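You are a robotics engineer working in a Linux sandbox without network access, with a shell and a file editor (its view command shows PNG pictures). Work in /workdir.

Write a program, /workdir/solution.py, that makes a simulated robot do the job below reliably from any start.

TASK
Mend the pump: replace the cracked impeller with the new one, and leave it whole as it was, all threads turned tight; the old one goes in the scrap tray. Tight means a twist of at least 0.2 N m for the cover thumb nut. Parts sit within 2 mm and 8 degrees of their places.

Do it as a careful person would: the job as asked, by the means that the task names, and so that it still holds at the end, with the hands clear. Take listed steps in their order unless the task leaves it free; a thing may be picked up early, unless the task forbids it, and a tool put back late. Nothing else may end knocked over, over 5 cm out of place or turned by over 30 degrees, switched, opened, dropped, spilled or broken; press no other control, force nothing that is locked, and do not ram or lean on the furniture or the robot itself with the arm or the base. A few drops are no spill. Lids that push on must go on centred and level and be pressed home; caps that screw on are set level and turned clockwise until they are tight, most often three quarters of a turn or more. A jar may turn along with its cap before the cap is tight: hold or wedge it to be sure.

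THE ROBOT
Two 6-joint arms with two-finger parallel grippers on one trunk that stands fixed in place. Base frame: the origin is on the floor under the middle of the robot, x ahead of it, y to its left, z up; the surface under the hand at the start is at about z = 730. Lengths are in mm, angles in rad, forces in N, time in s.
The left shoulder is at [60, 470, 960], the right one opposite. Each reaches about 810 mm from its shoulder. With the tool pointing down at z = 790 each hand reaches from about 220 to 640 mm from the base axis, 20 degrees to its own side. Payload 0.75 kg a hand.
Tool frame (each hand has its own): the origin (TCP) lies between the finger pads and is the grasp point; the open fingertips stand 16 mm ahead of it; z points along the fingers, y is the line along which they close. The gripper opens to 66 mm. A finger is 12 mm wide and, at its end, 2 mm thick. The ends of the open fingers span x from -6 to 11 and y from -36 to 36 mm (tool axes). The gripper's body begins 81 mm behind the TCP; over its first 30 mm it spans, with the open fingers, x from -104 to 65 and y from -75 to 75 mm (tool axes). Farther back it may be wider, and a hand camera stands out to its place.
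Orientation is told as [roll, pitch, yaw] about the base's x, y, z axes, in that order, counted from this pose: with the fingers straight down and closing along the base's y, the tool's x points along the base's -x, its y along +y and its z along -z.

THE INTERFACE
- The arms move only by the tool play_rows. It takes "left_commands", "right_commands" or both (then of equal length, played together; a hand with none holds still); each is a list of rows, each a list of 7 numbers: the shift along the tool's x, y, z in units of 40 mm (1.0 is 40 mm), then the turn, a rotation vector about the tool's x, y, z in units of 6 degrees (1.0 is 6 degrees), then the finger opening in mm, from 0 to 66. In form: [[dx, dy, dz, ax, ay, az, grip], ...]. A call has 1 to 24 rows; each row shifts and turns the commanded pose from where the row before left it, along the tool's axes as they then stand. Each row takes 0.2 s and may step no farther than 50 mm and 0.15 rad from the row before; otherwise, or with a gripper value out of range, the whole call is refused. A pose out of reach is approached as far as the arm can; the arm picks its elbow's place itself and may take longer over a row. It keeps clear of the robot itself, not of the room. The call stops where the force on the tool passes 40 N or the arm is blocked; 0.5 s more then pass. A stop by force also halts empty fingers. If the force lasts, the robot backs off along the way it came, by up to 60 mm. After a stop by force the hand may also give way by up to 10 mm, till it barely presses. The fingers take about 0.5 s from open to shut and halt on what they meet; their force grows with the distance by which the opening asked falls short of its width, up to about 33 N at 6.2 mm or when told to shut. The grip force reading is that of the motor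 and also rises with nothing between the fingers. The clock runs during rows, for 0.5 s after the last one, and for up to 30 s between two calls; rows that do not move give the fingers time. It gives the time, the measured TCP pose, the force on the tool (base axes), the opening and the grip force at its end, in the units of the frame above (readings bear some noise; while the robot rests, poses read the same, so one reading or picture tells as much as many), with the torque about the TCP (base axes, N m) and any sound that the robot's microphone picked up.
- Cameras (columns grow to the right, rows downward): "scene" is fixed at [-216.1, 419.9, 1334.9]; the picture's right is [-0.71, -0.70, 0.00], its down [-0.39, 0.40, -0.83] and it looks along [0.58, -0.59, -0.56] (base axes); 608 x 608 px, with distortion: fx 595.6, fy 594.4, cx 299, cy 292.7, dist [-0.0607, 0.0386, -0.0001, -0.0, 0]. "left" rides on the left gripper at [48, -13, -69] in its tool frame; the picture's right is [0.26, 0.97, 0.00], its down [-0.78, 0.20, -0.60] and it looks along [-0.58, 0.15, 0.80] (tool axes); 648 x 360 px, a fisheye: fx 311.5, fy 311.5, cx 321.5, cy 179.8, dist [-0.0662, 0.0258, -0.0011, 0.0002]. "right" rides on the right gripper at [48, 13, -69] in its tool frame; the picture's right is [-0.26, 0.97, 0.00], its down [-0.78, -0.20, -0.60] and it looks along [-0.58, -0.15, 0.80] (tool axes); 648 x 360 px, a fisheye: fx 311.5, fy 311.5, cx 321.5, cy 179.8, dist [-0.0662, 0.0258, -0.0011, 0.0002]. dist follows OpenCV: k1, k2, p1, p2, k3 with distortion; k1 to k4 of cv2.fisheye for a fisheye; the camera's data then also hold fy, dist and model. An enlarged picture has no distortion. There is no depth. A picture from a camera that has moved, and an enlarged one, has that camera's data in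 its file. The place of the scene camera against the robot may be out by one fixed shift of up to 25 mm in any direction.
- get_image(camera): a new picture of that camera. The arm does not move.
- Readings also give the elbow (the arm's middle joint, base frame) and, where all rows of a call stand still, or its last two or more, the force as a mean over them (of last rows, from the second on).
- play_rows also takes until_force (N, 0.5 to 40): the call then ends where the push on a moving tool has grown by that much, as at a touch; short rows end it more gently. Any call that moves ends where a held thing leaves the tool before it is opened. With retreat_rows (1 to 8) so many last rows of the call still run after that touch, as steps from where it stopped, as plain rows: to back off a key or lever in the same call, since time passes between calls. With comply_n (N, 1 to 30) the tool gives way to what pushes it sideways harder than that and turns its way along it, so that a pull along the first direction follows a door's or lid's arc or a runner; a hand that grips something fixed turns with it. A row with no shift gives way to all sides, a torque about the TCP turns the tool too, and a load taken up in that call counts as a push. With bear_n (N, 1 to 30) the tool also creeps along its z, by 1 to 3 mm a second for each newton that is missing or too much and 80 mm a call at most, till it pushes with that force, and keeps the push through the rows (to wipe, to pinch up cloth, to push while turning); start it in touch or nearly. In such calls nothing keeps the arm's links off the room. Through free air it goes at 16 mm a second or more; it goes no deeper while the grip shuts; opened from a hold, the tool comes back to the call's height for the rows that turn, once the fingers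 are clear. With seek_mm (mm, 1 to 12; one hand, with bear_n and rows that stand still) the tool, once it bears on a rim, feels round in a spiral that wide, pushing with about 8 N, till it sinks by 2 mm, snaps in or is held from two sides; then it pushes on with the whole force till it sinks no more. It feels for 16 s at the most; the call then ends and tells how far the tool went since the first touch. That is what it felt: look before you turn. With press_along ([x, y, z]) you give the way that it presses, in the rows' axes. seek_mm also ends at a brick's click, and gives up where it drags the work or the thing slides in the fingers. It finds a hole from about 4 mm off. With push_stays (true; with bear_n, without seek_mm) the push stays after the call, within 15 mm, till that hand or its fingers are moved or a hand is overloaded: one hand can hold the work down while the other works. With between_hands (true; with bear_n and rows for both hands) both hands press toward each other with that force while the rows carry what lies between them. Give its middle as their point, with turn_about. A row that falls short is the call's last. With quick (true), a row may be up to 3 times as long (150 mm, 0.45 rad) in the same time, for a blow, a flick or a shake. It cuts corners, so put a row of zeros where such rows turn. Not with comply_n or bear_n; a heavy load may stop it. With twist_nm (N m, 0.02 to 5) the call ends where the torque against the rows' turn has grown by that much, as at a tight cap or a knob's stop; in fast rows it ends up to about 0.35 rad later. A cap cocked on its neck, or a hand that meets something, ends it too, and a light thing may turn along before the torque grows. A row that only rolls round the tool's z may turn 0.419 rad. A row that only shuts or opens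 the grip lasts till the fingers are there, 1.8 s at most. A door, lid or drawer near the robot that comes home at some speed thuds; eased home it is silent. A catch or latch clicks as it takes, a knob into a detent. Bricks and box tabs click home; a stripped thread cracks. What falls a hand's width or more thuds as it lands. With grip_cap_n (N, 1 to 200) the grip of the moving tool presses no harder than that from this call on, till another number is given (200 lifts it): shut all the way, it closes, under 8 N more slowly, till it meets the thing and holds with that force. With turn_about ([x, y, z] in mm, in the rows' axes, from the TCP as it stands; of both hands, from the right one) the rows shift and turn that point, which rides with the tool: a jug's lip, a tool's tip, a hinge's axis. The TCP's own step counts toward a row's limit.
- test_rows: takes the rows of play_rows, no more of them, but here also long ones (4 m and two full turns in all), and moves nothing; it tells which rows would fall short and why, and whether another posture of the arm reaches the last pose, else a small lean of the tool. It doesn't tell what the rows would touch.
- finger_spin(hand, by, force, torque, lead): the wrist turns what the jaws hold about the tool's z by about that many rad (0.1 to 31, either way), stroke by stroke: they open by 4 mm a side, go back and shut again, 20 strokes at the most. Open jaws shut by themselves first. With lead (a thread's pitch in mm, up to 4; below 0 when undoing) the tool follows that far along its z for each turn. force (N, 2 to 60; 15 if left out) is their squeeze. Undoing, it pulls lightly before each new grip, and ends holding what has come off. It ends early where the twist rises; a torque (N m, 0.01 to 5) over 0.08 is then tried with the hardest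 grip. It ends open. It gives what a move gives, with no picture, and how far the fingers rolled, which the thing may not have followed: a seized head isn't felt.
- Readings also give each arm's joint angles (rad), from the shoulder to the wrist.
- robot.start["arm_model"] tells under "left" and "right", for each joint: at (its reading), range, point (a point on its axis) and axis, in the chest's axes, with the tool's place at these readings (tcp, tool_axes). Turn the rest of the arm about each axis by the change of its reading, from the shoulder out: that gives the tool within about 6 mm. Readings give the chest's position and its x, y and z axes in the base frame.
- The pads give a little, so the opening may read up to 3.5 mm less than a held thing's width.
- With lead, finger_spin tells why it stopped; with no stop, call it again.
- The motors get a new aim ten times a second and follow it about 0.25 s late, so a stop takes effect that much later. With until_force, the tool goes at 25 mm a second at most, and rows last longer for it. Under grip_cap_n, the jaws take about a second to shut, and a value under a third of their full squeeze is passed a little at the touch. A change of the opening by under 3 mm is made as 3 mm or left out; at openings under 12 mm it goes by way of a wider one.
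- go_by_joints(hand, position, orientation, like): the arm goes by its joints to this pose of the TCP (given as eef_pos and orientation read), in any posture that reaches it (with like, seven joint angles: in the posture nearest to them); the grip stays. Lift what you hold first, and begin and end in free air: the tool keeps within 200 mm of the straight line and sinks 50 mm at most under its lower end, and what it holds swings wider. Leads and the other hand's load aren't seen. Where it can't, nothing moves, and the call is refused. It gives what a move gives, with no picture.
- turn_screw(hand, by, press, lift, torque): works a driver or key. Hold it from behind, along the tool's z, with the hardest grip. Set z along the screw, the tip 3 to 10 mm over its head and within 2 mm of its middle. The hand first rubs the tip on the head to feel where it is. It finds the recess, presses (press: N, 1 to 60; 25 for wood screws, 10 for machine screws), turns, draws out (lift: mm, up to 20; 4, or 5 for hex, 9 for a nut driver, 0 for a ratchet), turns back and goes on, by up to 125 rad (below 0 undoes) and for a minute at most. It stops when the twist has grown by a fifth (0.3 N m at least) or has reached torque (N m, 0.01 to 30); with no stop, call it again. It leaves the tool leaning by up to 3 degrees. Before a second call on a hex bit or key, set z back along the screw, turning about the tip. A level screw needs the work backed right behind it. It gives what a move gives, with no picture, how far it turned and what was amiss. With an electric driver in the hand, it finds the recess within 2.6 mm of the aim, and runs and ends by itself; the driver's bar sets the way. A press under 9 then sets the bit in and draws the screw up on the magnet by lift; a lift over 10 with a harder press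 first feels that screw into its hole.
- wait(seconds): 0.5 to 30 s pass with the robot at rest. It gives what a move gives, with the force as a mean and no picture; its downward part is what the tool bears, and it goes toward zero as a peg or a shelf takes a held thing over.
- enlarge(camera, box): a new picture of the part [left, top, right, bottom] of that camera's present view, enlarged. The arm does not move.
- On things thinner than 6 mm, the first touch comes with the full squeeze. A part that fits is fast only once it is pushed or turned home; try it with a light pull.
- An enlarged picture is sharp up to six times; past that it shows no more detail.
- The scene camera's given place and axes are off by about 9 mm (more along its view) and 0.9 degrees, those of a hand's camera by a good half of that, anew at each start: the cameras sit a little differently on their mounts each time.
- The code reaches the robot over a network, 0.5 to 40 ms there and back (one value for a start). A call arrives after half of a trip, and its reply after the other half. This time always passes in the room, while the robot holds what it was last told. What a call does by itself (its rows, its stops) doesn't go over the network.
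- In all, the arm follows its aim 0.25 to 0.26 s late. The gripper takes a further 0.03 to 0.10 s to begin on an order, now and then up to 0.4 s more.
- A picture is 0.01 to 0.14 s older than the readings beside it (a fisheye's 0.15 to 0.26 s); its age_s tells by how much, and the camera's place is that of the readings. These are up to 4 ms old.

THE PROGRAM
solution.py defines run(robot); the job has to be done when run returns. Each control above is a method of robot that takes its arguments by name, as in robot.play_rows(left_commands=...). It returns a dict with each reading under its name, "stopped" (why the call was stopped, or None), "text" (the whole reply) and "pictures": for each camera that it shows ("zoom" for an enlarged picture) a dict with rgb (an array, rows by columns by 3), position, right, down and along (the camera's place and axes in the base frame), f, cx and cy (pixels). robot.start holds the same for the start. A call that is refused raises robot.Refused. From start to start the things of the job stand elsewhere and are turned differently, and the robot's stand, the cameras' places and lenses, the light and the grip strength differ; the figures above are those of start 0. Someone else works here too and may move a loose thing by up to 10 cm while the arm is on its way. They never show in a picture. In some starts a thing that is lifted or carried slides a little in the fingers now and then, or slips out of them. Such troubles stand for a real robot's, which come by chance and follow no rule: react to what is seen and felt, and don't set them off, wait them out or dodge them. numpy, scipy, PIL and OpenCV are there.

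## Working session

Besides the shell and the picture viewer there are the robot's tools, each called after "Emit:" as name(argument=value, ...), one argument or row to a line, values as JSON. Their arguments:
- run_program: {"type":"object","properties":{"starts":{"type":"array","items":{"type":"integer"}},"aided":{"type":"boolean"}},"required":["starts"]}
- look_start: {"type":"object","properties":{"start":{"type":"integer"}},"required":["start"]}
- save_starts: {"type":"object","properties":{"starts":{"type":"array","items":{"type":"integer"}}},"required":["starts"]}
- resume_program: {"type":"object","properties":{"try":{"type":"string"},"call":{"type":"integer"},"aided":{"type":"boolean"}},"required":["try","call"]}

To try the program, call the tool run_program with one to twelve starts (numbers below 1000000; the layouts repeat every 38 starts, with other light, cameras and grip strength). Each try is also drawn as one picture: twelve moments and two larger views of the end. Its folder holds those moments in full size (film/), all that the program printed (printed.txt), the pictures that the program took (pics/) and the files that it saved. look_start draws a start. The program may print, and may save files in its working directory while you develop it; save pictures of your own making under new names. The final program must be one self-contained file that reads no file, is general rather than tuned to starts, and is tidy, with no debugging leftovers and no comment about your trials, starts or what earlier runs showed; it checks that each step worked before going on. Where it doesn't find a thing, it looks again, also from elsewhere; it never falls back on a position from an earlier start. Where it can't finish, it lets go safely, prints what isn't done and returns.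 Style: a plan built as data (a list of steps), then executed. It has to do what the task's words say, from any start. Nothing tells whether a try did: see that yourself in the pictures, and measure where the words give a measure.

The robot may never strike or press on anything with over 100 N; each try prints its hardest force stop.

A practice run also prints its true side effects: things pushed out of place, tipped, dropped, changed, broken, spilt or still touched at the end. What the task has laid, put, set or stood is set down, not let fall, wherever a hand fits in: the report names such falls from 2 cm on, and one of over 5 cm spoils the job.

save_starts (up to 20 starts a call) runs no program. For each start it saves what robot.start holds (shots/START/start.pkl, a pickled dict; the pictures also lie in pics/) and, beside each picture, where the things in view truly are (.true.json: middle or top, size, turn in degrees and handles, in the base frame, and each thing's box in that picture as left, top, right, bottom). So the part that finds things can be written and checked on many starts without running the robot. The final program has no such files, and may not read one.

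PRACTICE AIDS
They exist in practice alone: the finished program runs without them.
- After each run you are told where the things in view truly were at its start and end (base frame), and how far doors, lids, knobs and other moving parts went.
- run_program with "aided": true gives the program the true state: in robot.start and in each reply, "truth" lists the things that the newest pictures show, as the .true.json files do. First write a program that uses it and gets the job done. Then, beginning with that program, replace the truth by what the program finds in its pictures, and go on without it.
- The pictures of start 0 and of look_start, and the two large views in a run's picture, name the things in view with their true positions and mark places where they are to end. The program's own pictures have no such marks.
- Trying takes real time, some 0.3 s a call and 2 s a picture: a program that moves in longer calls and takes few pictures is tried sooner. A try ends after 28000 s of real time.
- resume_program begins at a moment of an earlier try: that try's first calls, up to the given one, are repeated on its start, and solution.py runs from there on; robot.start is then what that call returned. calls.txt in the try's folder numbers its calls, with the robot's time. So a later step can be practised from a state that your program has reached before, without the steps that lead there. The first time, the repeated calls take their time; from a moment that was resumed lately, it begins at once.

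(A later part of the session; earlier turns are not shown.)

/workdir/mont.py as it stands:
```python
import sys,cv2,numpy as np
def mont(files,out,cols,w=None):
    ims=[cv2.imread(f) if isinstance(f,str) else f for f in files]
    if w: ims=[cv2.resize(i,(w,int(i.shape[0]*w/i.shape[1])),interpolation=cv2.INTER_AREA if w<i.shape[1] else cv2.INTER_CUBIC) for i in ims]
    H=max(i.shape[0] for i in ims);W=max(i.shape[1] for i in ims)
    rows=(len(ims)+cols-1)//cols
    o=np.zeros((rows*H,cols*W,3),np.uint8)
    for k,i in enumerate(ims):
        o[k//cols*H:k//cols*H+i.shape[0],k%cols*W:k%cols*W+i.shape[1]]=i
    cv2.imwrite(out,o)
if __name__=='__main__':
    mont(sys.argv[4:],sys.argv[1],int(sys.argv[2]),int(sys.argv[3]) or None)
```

```bash
cd /workdir; cat src/g_job.py src/h_plan.py
```

```text
# ---------------------------------------------------------------- the work

LEANS = (0.0, 0.12, 0.24, 0.36)
YAWS = np.radians(np.arange(0, 360, 15))
FREE_BENCH = (-160, -280), (100, 220)   # corners of the room round the pump, in its frame
SPARE_OPENING = 16.0
GRASP_WITHIN = spread((0.8, 0.8, 1.2), 1)
SEAT_WITHIN = spread((0.45, 0.45, 1.5), (0.7, 0.7, 0.5))
THREAD = 6 * 2 * np.pi      # the turn from tight to free; a turn is 1 mm
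SNUG, TIGHT = 0.18, 0.28    # N m at the wrist


class Job(Scene):
    """Choosing how to handle the things, and handling them."""

    # ---- choosing

    def strain(self, arm, tools, thing):
        """How awkward it is to handle a thing in each of these tool poses; infinite where it can't be done."""
        high = tools.copy()
        high[:, 2, 3] = np.maximum(tools[:, 2, 3], TRAVEL_Z + thing.waist + 11)
        stretch, roll = np.maximum(arm.stretch(tools), arm.stretch(high)), np.abs(arm.roll(tools))
        cost = (np.maximum(stretch - 545, 0) / 15) ** 2 + 0.2 * roll ** 2 + 84 * (1 + tools[:, 2, 2])
        able = (stretch < FULL_STRETCH - 2) & (roll < FULL_ROLL + 0.01)
        cost[~able] = np.inf
        low = able & (tools[:, 2, 3] < BENCH + FLANGE_Z)
        if low.any():
            hands = hand_points(thing.width + SPARE_OPENING) @ tools[low, :3, :3].mT + tools[low, None, :3, 3]
            room = self.room(hands, thing)
            cost[low] += np.where(room < 3, np.inf, np.maximum(25 - room, 0) ** 2 / 40)
        return cost

    def room(self, points, thing):
        """How far each set of points is from everything but the thing."""
        bodies = [(other.pose, other.bulk) for other in self.things
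                  if not (other is thing or other.seated or other.lost or self.holder(other))]
        return np.min([gap(points, pose, bulk) for pose, bulk in [PLATFORM, *bodies]], 0)

    def choose(self, thing, targets=None, costs=0.0, ways=None):
        """The best arm, hold and target for a thing, or None. ways: the arms and leans allowed."""
        holder, best = self.holder(thing), (np.inf, None)
        grasps = [(0.0, holder, holder.hold)] if holder else []
        for arm, lean in [] if holder else ways or [(arm, lean) for arm in self.arms for lean in LEANS]:
            holds = [thing.hold(yaw, lean) for yaw in YAWS]
            strains = self.strain(arm, thing.pose @ np.linalg.inv(holds), thing)
            grasps += [(cost, arm, hold) for cost, hold in zip(strains, holds)]
        for cost, arm, hold in sorted(grasps, key=lambda grasp: grasp[0]):
            if cost + np.min(costs) >= best[0]:
                break
            totals = [cost] if targets is None else cost + costs + self.strain(arm, targets @ inv(hold), thing)
            if min(totals) < best[0]:
                best = min(totals), (arm, hold, None if targets is None else targets[np.argmin(totals)])
        say('choose', thing, best[0], best[1] and (best[1][0].name, targets is not None and best[1][2][:3, 3]))  #D
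        return best[1]

    def bare_places(self, thing, shared):
        """Poses on the free bench near the pump, with their costs. shared: both hands are to reach them."""
        places = [(x, y, 0) for x in range(-140, 90, 15) for y in range(-240, 220, 15)]
        poses = np.array([upright(place, yaw) for place in places for yaw in YAWS[::2]])
        points = thing.points @ poses[:, :3, :3].mT + poses[:, None, :3, 3]
        inside = np.all((points[..., :2] > FREE_BENCH[0]) & (points[..., :2] < FREE_BENCH[1]), (1, 2))
        room = self.room(carry(self.pump.pose, points), thing)
        costs = np.maximum(30 - room, 0) ** 2 / 60 + np.linalg.norm(poses[:, :3, 3], axis=1) / 80
        poses = self.pump.pose @ poses
        for arm in self.arms if shared else ():
            costs += (np.maximum(np.linalg.norm(poses[:, :2, 3] - arm.shoulder[:2], axis=1) - 540, 0) / 10) ** 2
        return poses[inside & (room > 10)], costs[inside & (room > 10)]

    def turning(self, nut):
        """The arm that turns a nut, its lean, and half a stroke: leaning, it reaches farther but turns less."""
        centre = carry(self.seat_of(nut), UP * nut.waist)
        for lean, half in ((0.0, FULL_ROLL), (0.3, 0.95)):
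            arm = self.nearest(centre, free=True)
            if arm.stretch(raised(self.nut_grasp(arm, nut, lean, half), 30)) < FULL_STRETCH:
                return arm, lean, half
        raise Trouble(f"the {nut} is out of reach")

    def nut_grasp(self, arm, nut, lean, roll):
        """The tool's pose on a nut that is on its stud."""
        pose = raised(self.seat_of(nut), min(nut.undone, THREAD) / (2 * np.pi))
        return frame(pose[:3, 3]) @ inv(nut.hold(arm.azimuth(pose[:3, 3]) + roll, lean))

    # ---- taking and putting

    def approach(self, arm, thing, hold):
        """Bring the open fingers round a thing, looking on the way."""
        for height in (60, 22):
            expected = thing.pose
            arm.grip = thing.width + SPARE_OPENING
            self.travel(arm, arm.eased(raised(thing.pose @ inv(hold), height)))
            self.resight(arm, thing)
            if np.linalg.norm(six_of(inv(expected) @ thing.pose) / spread(15, 20)) > 1:
                raise Moved
        arm.step(thing.pose @ inv(hold), stride=8)
        arm.settle(thing.pose @ inv(hold), GRASP_WITHIN)

    def grip(self, arm, thing):
        arm.squeeze(0, grip_cap_n=thing.grip_force)
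        if thing.grip_force < 10:
            arm.note(self.robot.wait(seconds=1.5))
        say('grip', thing, brief(arm))  #D
        if not -5 < arm.opening - thing.width < 2.5:
            raise Trouble(f"the fingers didn't close on the {thing}")

    def take(self, arm, thing):
        """Lift a gripped thing clear, and see how it is held."""
        hold = inv(arm.pose) @ thing.pose
        arm.held, arm.hold = thing, frame((0, -carry(hold, UP * thing.waist)[1], 0)) @ hold
        clear, thing.seated = thing.seat.entry + 8 if thing.seated else 12, False
        arm.step(raised(arm.pose, clear), stride=4, free=False)
        self.rise(arm)
        self.look(arm)

    def pick(self, thing, targets=None, costs=0.0, ways=None):
        """Get a thing into a hand that can bring it to one of the targets; tell the arm and that target."""
        for _ in range(8):
            if thing.lost:
                self.search(thing)
            choice = self.choose(thing, targets, costs, ways)
            if choice is None:
                return None
            arm, hold, target = choice
            if arm.held:
                return arm, target
            try:
                self.approach(arm, thing, hold)
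            except Moved:
                continue
            self.grip(arm, thing)
            self.take(arm, thing)
        raise Trouble(f"the {thing} can't be picked up")

    def fetch(self, thing, targets=None, costs=0.0, ways=None):
        """As pick, but if need be the thing is first set down where either hand can take it anew."""
        choice = self.pick(thing, targets, costs, ways)
        if choice is None:
            self.lay_aside(thing, shared=True)
            choice = self.pick(thing, targets, costs, ways)
        if choice is None:
            raise Trouble(f"no hand can bring the {thing} there")
        return choice

    def release(self, arm):
        """Open the fingers and draw them up."""
        thing = arm.held
        thing.pose = arm.pose @ arm.hold
        arm.held = None
        arm.squeeze(thing.width + SPARE_OPENING, grip_cap_n=200)
        arm.step(arm.eased(raised(arm.pose, 35)), stride=10)

    def set_down(self, arm, target):
        """Lower the held thing till it stands, let go and see that it stands there."""
        thing = arm.held
        self.travel(arm, raised(target, 25) @ inv(arm.hold))
        self.look(arm)
        arm.step(raised(target, 5) @ inv(arm.hold), stride=8)
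        arm.step(raised(target, -3) @ inv(arm.hold), stride=3, free=False)
        height = (arm.pose @ arm.hold)[2, 3] - target[2, 3]
        say('down', thing, height, brief(arm))  #D
        if height > 7:
            raise Trouble(f"something is in the way of the {thing}")
        self.release(arm)
        thing.pose = upright((*thing.pose[:2, 3], target[2, 3]), yaw_of(thing.pose))
        self.resight(arm, thing)

    def lay_aside(self, thing, shared=False):
        choice = self.pick(thing, *self.bare_places(thing, shared))
        if choice is None:
            raise Trouble(f"there is no way to lay the {thing} aside")
        self.set_down(*choice)

    def scrap(self, thing):
        """Set a thing down in the tray."""
        for _ in range(4):
            if self.tray.lost:
                self.search(self.tray)
            if not thing.lost and not self.holder(thing) and gap(thing.pose[None, :3, 3], self.tray.pose, self.tray.bulk) < -5:
                return
            expected = self.tray.pose
            arm, target = self.fetch(thing, np.array([raised(expected, 4) @ upright((0, 0, 0), yaw) for yaw in YAWS]))
            self.travel(arm, self.aloft(arm, target @ inv(arm.hold)))
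            self.resight(arm, self.tray)
            if np.linalg.norm(self.tray.pose[:3, 3] - expected[:3, 3]) < 12:
                self.set_down(arm, frame(self.tray.pose[:3, 3] - expected[:3, 3]) @ target)
        raise Trouble(f"the {thing} isn't in the tray")

    # ---- fitting

    def height_over(self, arm, target):
        return (arm.pose @ arm.hold)[2, 3] - target[2, 3]

    def lower(self, arm, target):
        """Feel down toward a pose in short steps; tell the height at which the held part comes to rest."""
        stalls = 0
        while stalls < 2 and self.height_over(arm, target) > -3:
            before = self.height_over(arm, target)
            arm.step(raised(target, before - 4 - 2 * stalls) @ inv(arm.hold), stride=3, free=False)
            stalls = stalls + 1 if before - self.height_over(arm, target) < 1.5 else 0
            say('  lower', self.height_over(arm, target), six_of(inv(target) @ arm.pose @ arm.hold) / spread(1, 1), truth_of(arm.held), brief(arm))  #D
        return self.height_over(arm, target)

    def insert(self, arm, target):
        """Bring the held part onto its guide and down it, trying a little to each side if it catches."""
        part = arm.held
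        seat = part.seat
        if part is self.cover:
            above = raised(target, seat.entry + 20) @ inv(arm.hold)
            self.travel(arm, arm.eased(min((above @ frame((0, y, 0)) for y in (-60, 60)), key=arm.stretch)))
            self.look(arm)
        self.travel(arm, raised(target, seat.entry + 14) @ inv(arm.hold))
        for x, y in ((0, 0), (0, 0), (1, 0), (-1, 0), (0, 1), (0, -1), (1, 1), (-1, -1), (1, -1), (-1, 1)):
            self.look(arm)
            aim = frame((x, y, 0)) @ target
            arm.step(raised(aim, seat.entry + 5) @ inv(arm.hold), stride=5)
            arm.settle(raised(aim, seat.entry + 3.5) @ inv(arm.hold), SEAT_WITHIN, arm.hold[:3, 3])
            if self.lower(arm, aim) < seat.rest + 2.5:
                return
            self.look(arm)  #D
            arm.step(raised(arm.pose, seat.entry + 10 - self.height_over(arm, target)), stride=4, free=False)
        raise Trouble(f"the {part} doesn't go on")

    def fit(self, part):
        """Put a part in its place in the pump."""
        targets = np.array([self.seat_of(part, yaw) for yaw in np.arange(0, 6.28, part.seat.period)])
        arm, target = self.fetch(part, targets)
        self.insert(arm, target)
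        self.look(arm)  #D
        self.release(arm)
        part.seated, part.pose = True, target
        self.check_seated(arm, part)

    def check_seated(self, arm, part):
        picture = self.look(arm)
        fit = arm.sight(picture, part.solids, part.pose, self.backdrop(arm, part), spread((1, 1, 2), (1, 1, 3)))
        error = six_of(inv(part.pose) @ arm.camera @ fit.pose)
        report(self, arm, picture, fit, f'seated {part} {error / spread(1, 1)}', fit.good)  #D

    # ---- the nuts

    def stroke(self, arm, nut, angle, **options):
        centre = carry(nut.pose, UP * nut.waist)
        return arm.swing(centre, angle, **options)

    def regrip(self, arm, nut, lean, start, roll):
        """Let go of a nut, turn the hand back from one roll to another and grip again."""
        arm.squeeze(nut.width + 10)
        self.stroke(arm, nut, start - roll)
        arm.settle(self.nut_grasp(arm, nut, lean, start), spread((1.3, 1.3, 2), 1.5))
        self.grip(arm, nut)

    def reach_nut(self, arm, nut, lean, roll):
        self.approach(arm, nut, inv(self.nut_grasp(arm, nut, lean, roll)) @ nut.pose)
        self.grip(arm, nut)

    def unscrew(self, nut):
        """Turn a nut back till a light pull lifts it off."""
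        if not nut.seated:
            return
        arm, lean, half = self.turning(nut)
        self.reach_nut(arm, nut, lean, -half)
        for _ in range(int(THREAD / half)):
            self.stroke(arm, nut, 2 * half)
            say('stroke', nut.undone / 6.283, arm.twist, truth_of(nut), brief(arm))  #D
            if arm.twist > -SNUG:
                nut.undone += 2 * half
            nut.pose = raised(self.seat_of(nut), min(nut.undone, THREAD) / (2 * np.pi))
            if nut.undone > THREAD + 2.5:
                gripped = arm.pose
                arm.step(raised(gripped, 9), stride=3, free=False)
                rise = arm.pose[2, 3] - gripped[2, 3]
                say('pull', rise, truth_of(nut), brief(arm))  #D
                if rise > 3.5:
                    nut.pose = raised(nut.pose, rise)
                    return self.take(arm, nut)
            self.regrip(arm, nut, lean, -half, half)
        raise Trouble(f"the {nut} doesn't come off")

    def start_nut(self, nut):
        """Set a nut on its stud with the hand turned back, ready for the first stroke."""
        arm, lean, half = self.turning(nut)
        self.fetch(nut, ways=[(arm, lean)])
        nut.undone = THREAD
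        tool = self.nut_grasp(arm, nut, lean, half)
        target = self.seat_of(nut)
        target = upright(target[:3, 3], yaw_of(tool @ arm.hold))
        self.insert(arm, target)
        arm.held, nut.seated, nut.pose = None, True, raised(target, nut.seat.rest)

    def screw_on(self, nut):
        """Turn a nut down, the last of the way in short pulls, till the wrist feels it tight."""
        arm, lean, half = self.turning(nut)
        if nut.seated:
            self.reach_nut(arm, nut, lean, half)
        else:
            self.start_nut(nut)
        roll, twists = half, []
        while min(twists[-2:] + [0] * (len(twists) < 2)) < TIGHT and len(twists) < 7:
            if nut.undone < -THREAD / 2:
                raise Trouble(f"the {nut} doesn't get tight")
            if roll < 0.15 - half:
                self.regrip(arm, nut, lean, half, roll)
                roll = half
            angle = min(roll + half, 0.15 if twists else max(nut.undone - 4.5, 0.35))
            if not self.stroke(arm, nut, -angle, **({"twist_nm": 0.3} if angle > 0.5 else {})):
                angle = roll - arm.roll(arm.pose)
                nut.undone = min(nut.undone, angle)
            roll, nut.undone = roll - angle, nut.undone - angle
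            twists = twists + [arm.twist] if arm.twist > SNUG else []
            say('screw', nut.undone / 6.283, arm.twist, truth_of(nut), brief(arm))  #D
        nut.undone, nut.pose = 0.0, self.seat_of(nut)
        arm.squeeze(nut.width + SPARE_OPENING)
        arm.step(arm.eased(raised(arm.pose, 35)), stride=10)
        self.check_seated(arm, nut)

    # ---- ending

    def clear_hands(self):
        for arm in self.arms:
            self.rest(arm)

    def recover(self):
        """After a trouble: see what is still held, let go of the rest, and lift the hands."""
        for arm in self.arms:
            arm.note(self.robot.wait(seconds=0.5))
            if arm.held and arm.empty:
                arm.held.lost, arm.held.pose, arm.held = True, arm.pose @ arm.hold, None
            if not arm.held and arm.grip < 10:
                arm.squeeze(arm.opening + 12, grip_cap_n=200)
            self.rise(arm)
# ---------------------------------------------------------------- the plan

TRIES = 5


def make_plan(job):
    """The steps: what each is to bring about, the method that does it, and its arguments."""
    plan = [("find the pump, the new impeller and the scrap tray", job.survey)]
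    for nut in job.nuts:
        plan += [(f"unscrew the {nut}", job.unscrew, nut), (f"lay the {nut} aside", job.lay_aside, nut)]
    plan += [("lay the cover aside", job.lay_aside, job.cover),
             ("put the cracked impeller in the scrap tray", job.scrap, job.old),
             ("fit the new impeller", job.fit, job.new),
             ("fit the cover", job.fit, job.cover)]
    plan += [(f"screw the {nut} on tight", job.screw_on, nut) for nut in job.nuts]
    return plan + [("move the hands clear", job.clear_hands)]


def attempt(job, aim, method, *arguments):
    """Do a step, again and again if it meets trouble; tell whether it was done."""
    for count in range(TRIES):
        try:
            if count:
                job.recover()
            method(*arguments)
            return True
        except (Trouble, job.robot.Refused) as trouble:
            print(f"Trying to {aim}: {trouble}.")
            say('TROUBLE', aim, trouble)  #D
    return False


def run(robot):
    robot = dev_robot(robot)  #D
    job = Job(robot)
    plan = make_plan(job)
    plan = dev_plan(job, plan)  #D
    while plan and attempt(job, *plan[0]):
        dev_done(job, plan)  #D
        plan.pop(0)
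    if plan:
        attempt(job, "let go safely", job.recover)
        print("Not done: " + "; ".join(step[0] for step in plan) + ".")
    else:
        print("The pump is mended.")
```

```bash
cd /workdir; cat devtools.py; cat sim.py; cat x_seek.py; cat t20.py; cat dv.py; ls runs
```

```text
import pickle, time, os, glob, json
np.set_printoptions(precision=2,suppress=True,linewidth=200)
_out=None; _spy=None
def say(*a):
    global _out
    if _out is None: _out=open('dev.txt','w')
    print(f'[{_spy.n} {_spy.t:.0f}s]' if _spy else '',*[round(x,2) if isinstance(x,float) else x for x in a],file=_out,flush=True)
def _raw(f):
    d=json.load(open(f[:-4]+'.json')); d['rgb']=cv2.imread(f)[...,::-1].copy(); return d
class Spy:
    def __init__(s,robot,resume=None):
        global _spy
        _spy=s; s._r=robot; s.Refused=robot.Refused; s.n=0; s.t=0; s.old=[]; s.f=open('log.pkl','wb'); s.known={}; s.truth=None
        s.start=robot.start
        if resume:
            e=pickle.load(open(f'/workdir/runs/{resume[0]}/log.pkl','rb')); s.start=dict(e['r'])
            s.start['pictures']={k:dict(v,rgb=cv2.imdecode(v['rgb'],1)) for k,v in e['pics'].items()}
        s._add('start',{},s.start)
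        if resume: s.n=resume[1]
    def _add(s,name,kw,r):
        rr={k:v for k,v in r.items() if k!='pictures'}; s.t=r.get('time_s',s.t); s.truth=r.get('truth') or s.truth
        pics={k:dict(v,rgb=cv2.imencode('.png',v['rgb'])[1]) for k,v in (r.get('pictures') or {}).items()}
        pickle.dump(dict(n=s.n,name=name,kw=kw,r=rr,pics=pics,state=state_of(_job) if pics and _job else None),s.f); s.f.flush()
    def __getattr__(s,name):
        def f(**kw):
            s.n+=1
            r=getattr(s._r,name)(**kw); s._add(name,kw,r); return r
        return f
_job=None
def state_of(job):
    return dict(arms=[{k:(v.name if k=='held' and v else v) for k,v in vars(a).items() if k not in('robot','reply')} for a in job.arms],
                things=[{k:v for k,v in vars(t).items() if k in('seated','lost','pose','undone','flipped','tries')} for t in job.things])
def load_state(job,st):
    for t,d in zip(job.things,st['things']): vars(t).update(d)
    for a,d in zip(job.arms,st['arms']):
        vars(a).update(d); a.held=next((t for t in job.things if t.name==d['held']),None)
def dev_robot(robot): return Spy(robot,RESUME)
def dev_plan(job,plan):
    global _job
    _job=job
    if RESUME:
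        st=pickle.load(open(f'/workdir/runs/{RESUME[0]}/state{RESUME[1]}.pkl','rb')); load_state(job,st)
        plan=plan[len(plan)-st['left']:]
    if STEPS: 
        global _cut
        _cut=max(len(plan)-STEPS,0); plan=plan[:STEPS]
    if 'experiment' in globals(): plan=[('experiment',experiment,job)]
    return plan
_cut=0
def dev_done(job,plan):
    st=state_of(job); st['left']=len(plan)-1+_cut; pickle.dump(st,open(f'state{_spy.n}.pkl','wb')); say('DONE',plan[0][0],'cpu',time.process_time())
_names={'left thumb nut':'cover thumb nut','right thumb nut':'cover thumb nut','cover':'pump cover'}
def truth_of(thing):
    c=[t for t in _spy.truth or [] if t['name']==_names.get(thing.name,thing.name)]
    if not c: return ''
    arm=_job.holder(thing); P=arm.pose@arm.hold if arm else thing.pose
    t=min(c,key=lambda t:np.linalg.norm(np.array(t['centre'])-P[:3,3]))
    return f"T({t['centre'][0]:.0f},{t['centre'][1]:.0f},{t['centre'][2]:.0f} y{wrap(t['yaw']+90,360):.0f} t{t['tilt']})"
def pose_text(P): return f"({P[0,3]:.1f},{P[1,3]:.1f},{P[2,3]:.1f} y{np.degrees(yaw_of(P)):.1f} t{np.degrees(tilt_of(P)):.1f})"
def report(job,arm,picture,fit,name,ok):
    cam=arm.true_pose(arm.joints,fit.lesson[0])@arm.mount; d=six_of(inv(arm.pose)@arm.true_pose(arm.joints,fit.lesson[0]))/spread(1,1)
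    th=next((t for t in job.things[1:] if t.name in name),None)
    say(arm.name[0],name,'OK' if ok else 'no',f'{fit.support:.2f}/{fit.seen:.0f}','arm',d.round(1),pose_text(cam@fit.pose) if name!='pump' else '',truth_of(th) if th else '')
    _draw(picture,fit)
def report_hold(job,arm,picture,fit):
    H=arm.mount@fit.pose; w=carry(H,UP*arm.held.waist)
    say(arm.name[0],'hold',arm.held,f'{fit.support:.2f}/{fit.seen:.0f}','waist',w.round(1),'change',(turn_of(H@inv(arm.hold))*57.3).round(1),pose_text(arm.pose@H),truth_of(arm.held),'open',arm.opening)
    _draw(picture,fit)
def _draw(p,fit):
    p.fits=getattr(p,'fits',[])+[fit]; draw(p,p.fits,'')
def draw(p,fits,name,sc=2):
    if _spy.old: return
    im=cv2.resize(np.clip(p.rgb[...,::-1]*170,0,255).astype(np.uint8),None,fx=sc,fy=sc,interpolation=cv2.INTER_CUBIC)
    for f in fits:
        if not hasattr(f,'misses'): continue
        px=p.project(carry(f.pose,f.edges.points))
        for q,m,c in zip(px,f.misses,f.clear):
            cv2.circle(im,tuple(np.round(((q+.5)*sc-.5)*16).astype(int)),16,(0,255,0) if c>.25 and abs(m)<1.2 else (255,0,255),-1,cv2.LINE_AA,4)
    cv2.putText(im,f'{_spy.n} {name}',(10,30),0,1,(0,255,255),2)
    cv2.imwrite(f'fit{_spy.n:04d}.jpg',im)
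def brief(a):
    r,h=a.reply,a.name
    return f"F={r[h+'_ft_force']} M={r[h+'_moment']} open={r[h+'_opening']} ff={r[h+'_finger_force']} lag={(a.lag*1000).round()}"
# kinematic dry run of the plan on the saved layouts
from t14 import *
LOG=[]
def say(*a):
    if a[0] in('choose','TROUBLE'): LOG.append(' '.join(f'{x:.1f}' if isinstance(x,float) else str(x) for x in a))
import dv; dv.say=say
for n in('report','report_hold','truth_of','brief','dev_done'): setattr(dv,n,lambda *a:'')
dv.six=None
class Fake:
    Refused=KeyError
    def __init__(s,st): s.start=st; s.r={k:v for k,v in st.items() if k!='pictures'}; s.t=0; s.c={}; s.smax=0; s.gmin=(99,'')
    def wait(s,seconds): s.t+=seconds; return s.r
    def play_rows(s,left_commands=None,right_commands=None,**o):
        a=s.job.arms[left_commands is None]; rows=left_commands or right_commands; n=a.name; s.t+=.5+.2*len(rows)
        for r in rows: assert np.linalg.norm(r[:3])*40<=50 and (np.linalg.norm(r[3:6])*6<=8.59 or np.linalg.norm(r[:5])<1e-5 and abs(r[5])*6<24),r
        j=a.joints; C=s.c.get(n,a.reading)
        for r in rows: C=C@nudge(np.array(r[:6])*spread(40,6)); j=a.solve(C,j)
        s.c[n]=C; j=np.clip(a.joints,j-LAGS[1],j-LAGS[0]); P=a.forward(j)[0]; s.smax=max(s.smax,a.stretch(P)); assert abs(j[5])<3 and abs(j[3])<3,j
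        s.r=dict(s.r,stopped=None,text=''); s.r[n+'_eef_pos']=P[:3,3]; s.r[n+'_orientation']=Rotation.from_matrix(P[:3,:3]@FINGERS_DOWN).as_euler('xyz'); s.r[n+'_joint angles']=np.insert(j,2,0)
        near=min([t for t in s.job.things if t.width and not(t in(s.job.old,s.job.new) and t.seated and s.job.cover.seated)],key=lambda t:np.linalg.norm(carry(t.pose,UP*t.waist)-carry(P,t.pad)))
        t=a.held or near; s.r[n+'_opening']=max(a.grip,t.width-1); s.r[n+'_moment']=[0,0,.35 if t.undone<.4 and 'nut' in t.name and s.job.new.seated else 0]
        if P[2,3]<800:
            g=s.job.room(carry(P,hand_points(s.r[n+'_opening'])),t); s.gmin=min(s.gmin,(round(float(g),1),t.name))
        return s.r
def look(self,arm):
    arm.robot.t+=.5
    if arm.held: arm.held.pose=arm.pose@arm.hold
    p=type('P',(),dict(has_pump=True,has_load=True))(); return p
Scene.look=look; Scene.resight=lambda s,a,t:look(s,a); Job.check_seated=lambda *a:None
for s in map(int,sys.argv[2:]) if len(sys.argv)>2 else range(38):
    tr=truth(s); R=Fake(pickle.load(open(f'shots/{s}/start.pkl','rb'))); job=R.job=Job(R); LOG.clear(); t0=time.time()
    job.put_at(job.pump,upright((*tr['pump cover']['centre'][:2],730))); job.put_at(job.new,tpose(tr['new impeller'])); job.put_at(job.tray,tpose(tr['scrap tray']))
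    plan=make_plan(job)[1:]
    for a in job.arms: job.calibrate(a)
    while plan and attempt(job,*plan[0]): LOG.append(f'DONE {plan.pop(0)[0]} {R.t:.0f}')
    print(s,job.pump.pose[:2,3],'left',len(plan),f't={R.t:.0f} smax={R.smax:.0f} gap={R.gmin} cpu={time.time()-t0:.0f}',[job.turning(n)[1] for n in job.nuts],'choices',sum(l.startswith('choose') for l in LOG),'inf',[l.split(' inf')[0][7:] for l in LOG if ' inf' in l],flush=True)
    if sys.argv[1]=='v': print('\n'.join(LOG))
def seek(job,arm,target,force,width):
    down=arm.pose[:3,:3].T@-UP
    say('before seek',six_of(inv(target)@arm.pose@arm.hold)/spread(1,1),truth_of(arm.held),brief(arm))
    r=arm.note(job.robot.play_rows(**{arm.name+'_commands':[[0]*6+[arm.grip]]*2},bear_n=force,seek_mm=width,press_along=down.tolist()))
    say('SEEK',r['stopped'],[l for l in r['text'].splitlines() if 'first touch' in l])
    say('after seek',six_of(inv(target)@arm.pose@arm.hold)/spread(1,1),truth_of(arm.held),brief(arm))
    arm.command=arm.reading
    arm.note(job.robot.wait(seconds=0.5))
    say('after wait',six_of(inv(target)@arm.pose@arm.hold)/spread(1,1),truth_of(arm.held),brief(arm))
def experiment(job):
  try:
    for part in (job.new,job.cover,job.nuts[1]):
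        seat=part.seat
        targets = np.array([job.seat_of(part, yaw) for yaw in np.arange(0, 6.28, part.seat.period)])
        arm, target = job.fetch(part, targets)
        if part is job.cover:
            above = raised(target, seat.entry + 20) @ inv(arm.hold)
            job.travel(arm, arm.eased(min((above @ frame((0, y, 0)) for y in (-70, 70)), key=arm.stretch)))
            job.look(arm)
        job.travel(arm, raised(target, seat.entry + 14) @ inv(arm.hold))
        offs=((0,0),(2,0),(0,-2.5),(-1.2,1.2)) if part is not job.new else ((0,0),(1.5,0),(0,0),(0,-1.5),(0,0),(0,0))
        for k,(x,y) in enumerate(offs):
            if part is job.new:
                arm.squeeze(0,grip_cap_n=(8,8,15,15,200,6)[k]); arm.note(job.robot.wait(seconds=1))
            job.look(arm)
            aim = frame((x, y, 0)) @ target
            arm.step(raised(aim, seat.entry + 5) @ inv(arm.hold), stride=5)
            arm.settle(raised(aim, seat.entry + 3) @ inv(arm.hold), SEAT_WITHIN, arm.hold[:3, 3],tries=3)
            say('TRIAL',part,x,y)
            seek(job,arm,target,8 if part is job.new else 10,2 if part is job.new else 4)
            job.look(arm)
            if k<len(offs)-1:
                say('lags',(arm.lags*1000).round())
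                arm.step(raised(arm.pose, seat.entry + 10 - job.height_over(arm, target)), stride=4, free=False)
                say('lifted',six_of(inv(target)@arm.pose@arm.hold)/spread(1,1),brief(arm))
        job.release(arm)
        part.seated, part.pose = True, raised(target,seat.rest)
        job.check_seated(arm, part)
    nut=job.nuts[1]; nut.undone=THREAD
    arm,lean,half=job.turning(nut)
    job.reach_nut(arm,nut,lean,half)
    for k in range(3):
        job.stroke(arm,nut,-2*half); nut.undone-=2*half
        say('stroke',truth_of(nut),brief(arm))
        job.regrip(arm,nut,lean,half,-half)
  except Trouble as t: say('TROUBLE',t)
import sys
from dv import *
L={e['n']:e for e in loadlog('runs/'+sys.argv[1])}
for n in range(int(sys.argv[2]),int(sys.argv[3])+1):
    e=L[n]; r=e['r']; kw={k:(len(v) if isinstance(v,list) else v) for k,v in e['kw'].items()}
    h='left' if 'left_commands' in e['kw'] or e['kw'].get('camera')=='left' else 'right'
    h=sys.argv[4] if len(sys.argv)>4 else h
    if 'time_s' not in r: print(n,e['name'],kw); continue
    print(n,e['name'],kw,r.get('time_s'),r[h+'_eef_pos'],r[h+'_ft_force'],'open',r[h+'_opening'],'ff',r[h+'_finger_force'],r['stopped'],[k for k in r if 'sound' in k and r[k]], r.get('sound'))
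    if '-t' in sys.argv: print(r['text'])
import glob,json,pickle,sys,copy,time
from mont import mont
def say(*a): pass
for f in sorted(glob.glob('src/[a-y]_*.py')): exec(compile(open(f).read(),f,'exec'))
np.set_printoptions(precision=2,suppress=True,linewidth=200)
def loadraw(f):
    d=json.load(open(f[:-4]+'.json')); d['rgb']=cv2.imread(f)[...,::-1].copy(); return d
def loadpic(f):
    d=loadraw(f); p=Picture(d); p.raw=d['rgb']; return p
def loadlog(d):
    f=open(d+'/log.pkl','rb'); L=[]
    while True:
        try: e=pickle.load(f)
        except Exception: break
        L+= e if isinstance(e,list) else [e]
    return L
class FakeRobot:
    def __init__(s,d,L=None):
        s.start=dict((L or loadlog(d))[0]['r']); s.start['pictures']={h:loadraw(f'{d}/pics/000_{h}.png') for h in('left','right','scene')}
shifted=placed
def draw(p,fits,sc=2,box=None):
    im=cv2.resize(p.raw[...,::-1],None,fx=sc,fy=sc,interpolation=cv2.INTER_CUBIC)
    for f in fits:
        if not hasattr(f,'misses'): continue
        px=p.project(carry(f.pose,f.edges.points))
        for q,m,c in zip(px,f.misses,f.clear):
            cv2.circle(im,tuple(np.round(((q+.5)*sc-.5)*16).astype(int)),16,(0,255,0) if c>.25 and abs(m)<1.2 else (255,0,255),-1,cv2.LINE_AA,4)
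    if box: im=im[box[1]*sc:box[3]*sc,box[0]*sc:box[2]*sc]
    return im
def classim(p):
    pal=np.array([[160,160,160],[0,200,255],[255,80,0],[0,0,255],[0,0,0],[0,0,0],[0,0,0],[0,0,0]],np.float32)
    return (p.colours@pal).clip(0,255).astype(np.uint8)
def plot(series,size=(520,400),title=''):
    im=np.full((size[1],size[0],3),255,np.uint8); A=np.vstack([np.c_[x,y] for x,y in series]); lo,hi=A.min(0),A.max(0); hi=np.maximum(hi,lo+1e-9)
    f=lambda p:(int(45+(p[0]-lo[0])/(hi[0]-lo[0])*(size[0]-60)),int(size[1]-25-(p[1]-lo[1])/(hi[1]-lo[1])*(size[1]-45)))
    for k in(0,1):
        st=10**np.floor(np.log10((hi[k]-lo[k])/2)); st*=1 if (hi[k]-lo[k])/st<10 else 2
        for v in np.arange(np.ceil(lo[k]/st),hi[k]/st)*st:
            a,b=(lo.copy(),hi.copy()); a[k]=b[k]=v; cv2.line(im,f(a),f(b),(120,)*3 if abs(v)<1e-9 else (225,)*3)
            cv2.putText(im,'%g'%round(v,5),(f(a)[0]-10,size[1]-8) if k==0 else (2,f(a)[1]+4),0,.38,(0,0,0))
    C=[(255,0,0),(0,140,0),(0,0,255),(200,0,200),(0,160,200),(0,0,0),(160,160,0),(100,100,255)]
    for i,(x,y) in enumerate(series):
        for p in zip(x,y): cv2.circle(im,f(p),2,C[i%8],-1)
    cv2.putText(im,title,(50,13),0,.45,(0,0,0)); return im
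def logpic(e):
    v=list(e['pics'].values())[0]; d=dict(v,rgb=cv2.imdecode(v['rgb'],1)); p=Picture(d); p.raw=d['rgb']; return p
def wire(p,polys,pose,im=None,sc=1,col=(0,255,0)):
    if im is None: im=cv2.resize(p.raw[...,::-1],None,fx=sc,fy=sc,interpolation=cv2.INTER_CUBIC)
    for P in polys:
        px=(p.project(carry(pose,P))+.5)*sc-.5
        cv2.polylines(im,[np.round(px*16).astype(np.int32)],True,col,1,cv2.LINE_AA,4)
    return im
def ring(o,z): return np.c_[o,np.full(len(o),z)]
def fake(L):
    R=FakeRobot.__new__(FakeRobot); R.start=dict(L[0]['r']); R.start['pictures']={k:dict(v,rgb=cv2.imdecode(v['rgb'],1)) for k,v in L[0]['pics'].items()}; return R
def tpose(t): return upright(np.array(t['centre'])-[0,0,t['size'][2]/2],np.radians(t['yaw']+90))
def joblog(d):
    L=loadlog(d); job=Job(fake(L)); return {e['n']:e for e in L},job
def at(job,L,n):
    "the job's state when picture n was taken"
    e=L[n]; st=e['state']
    for t,d in zip(job.things,st['things']): vars(t).update(d)
    for a,d in zip(job.arms,st['arms']):
        vars(a).update(d); a.held=next((t for t in job.things if t.name==d['held']),None)
    return job.arms[e['kw']['camera']=='right'],logpic(e)
for _n in('report','report_hold','truth_of','brief','dev_done'): globals()[_n]=lambda *a:''
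002_start1
004_start2
005_start2
006_start2
007_start0
007_start11
007_start2
008_start13
008_start19
009_start11
009_start2
010_start2
011_start2
012_start0
013_start0
014_start0
015_start0
016_start0
017_start0
018_start0
019_start0
020_start0
021_start0
021_start1
021_start14
021_start22
021_start23
021_start25
021_start3
021_start31
021_start34
021_start36
021_start7
021_start8
022_start0
022_start1
022_start7
023_start0
024_start0
```

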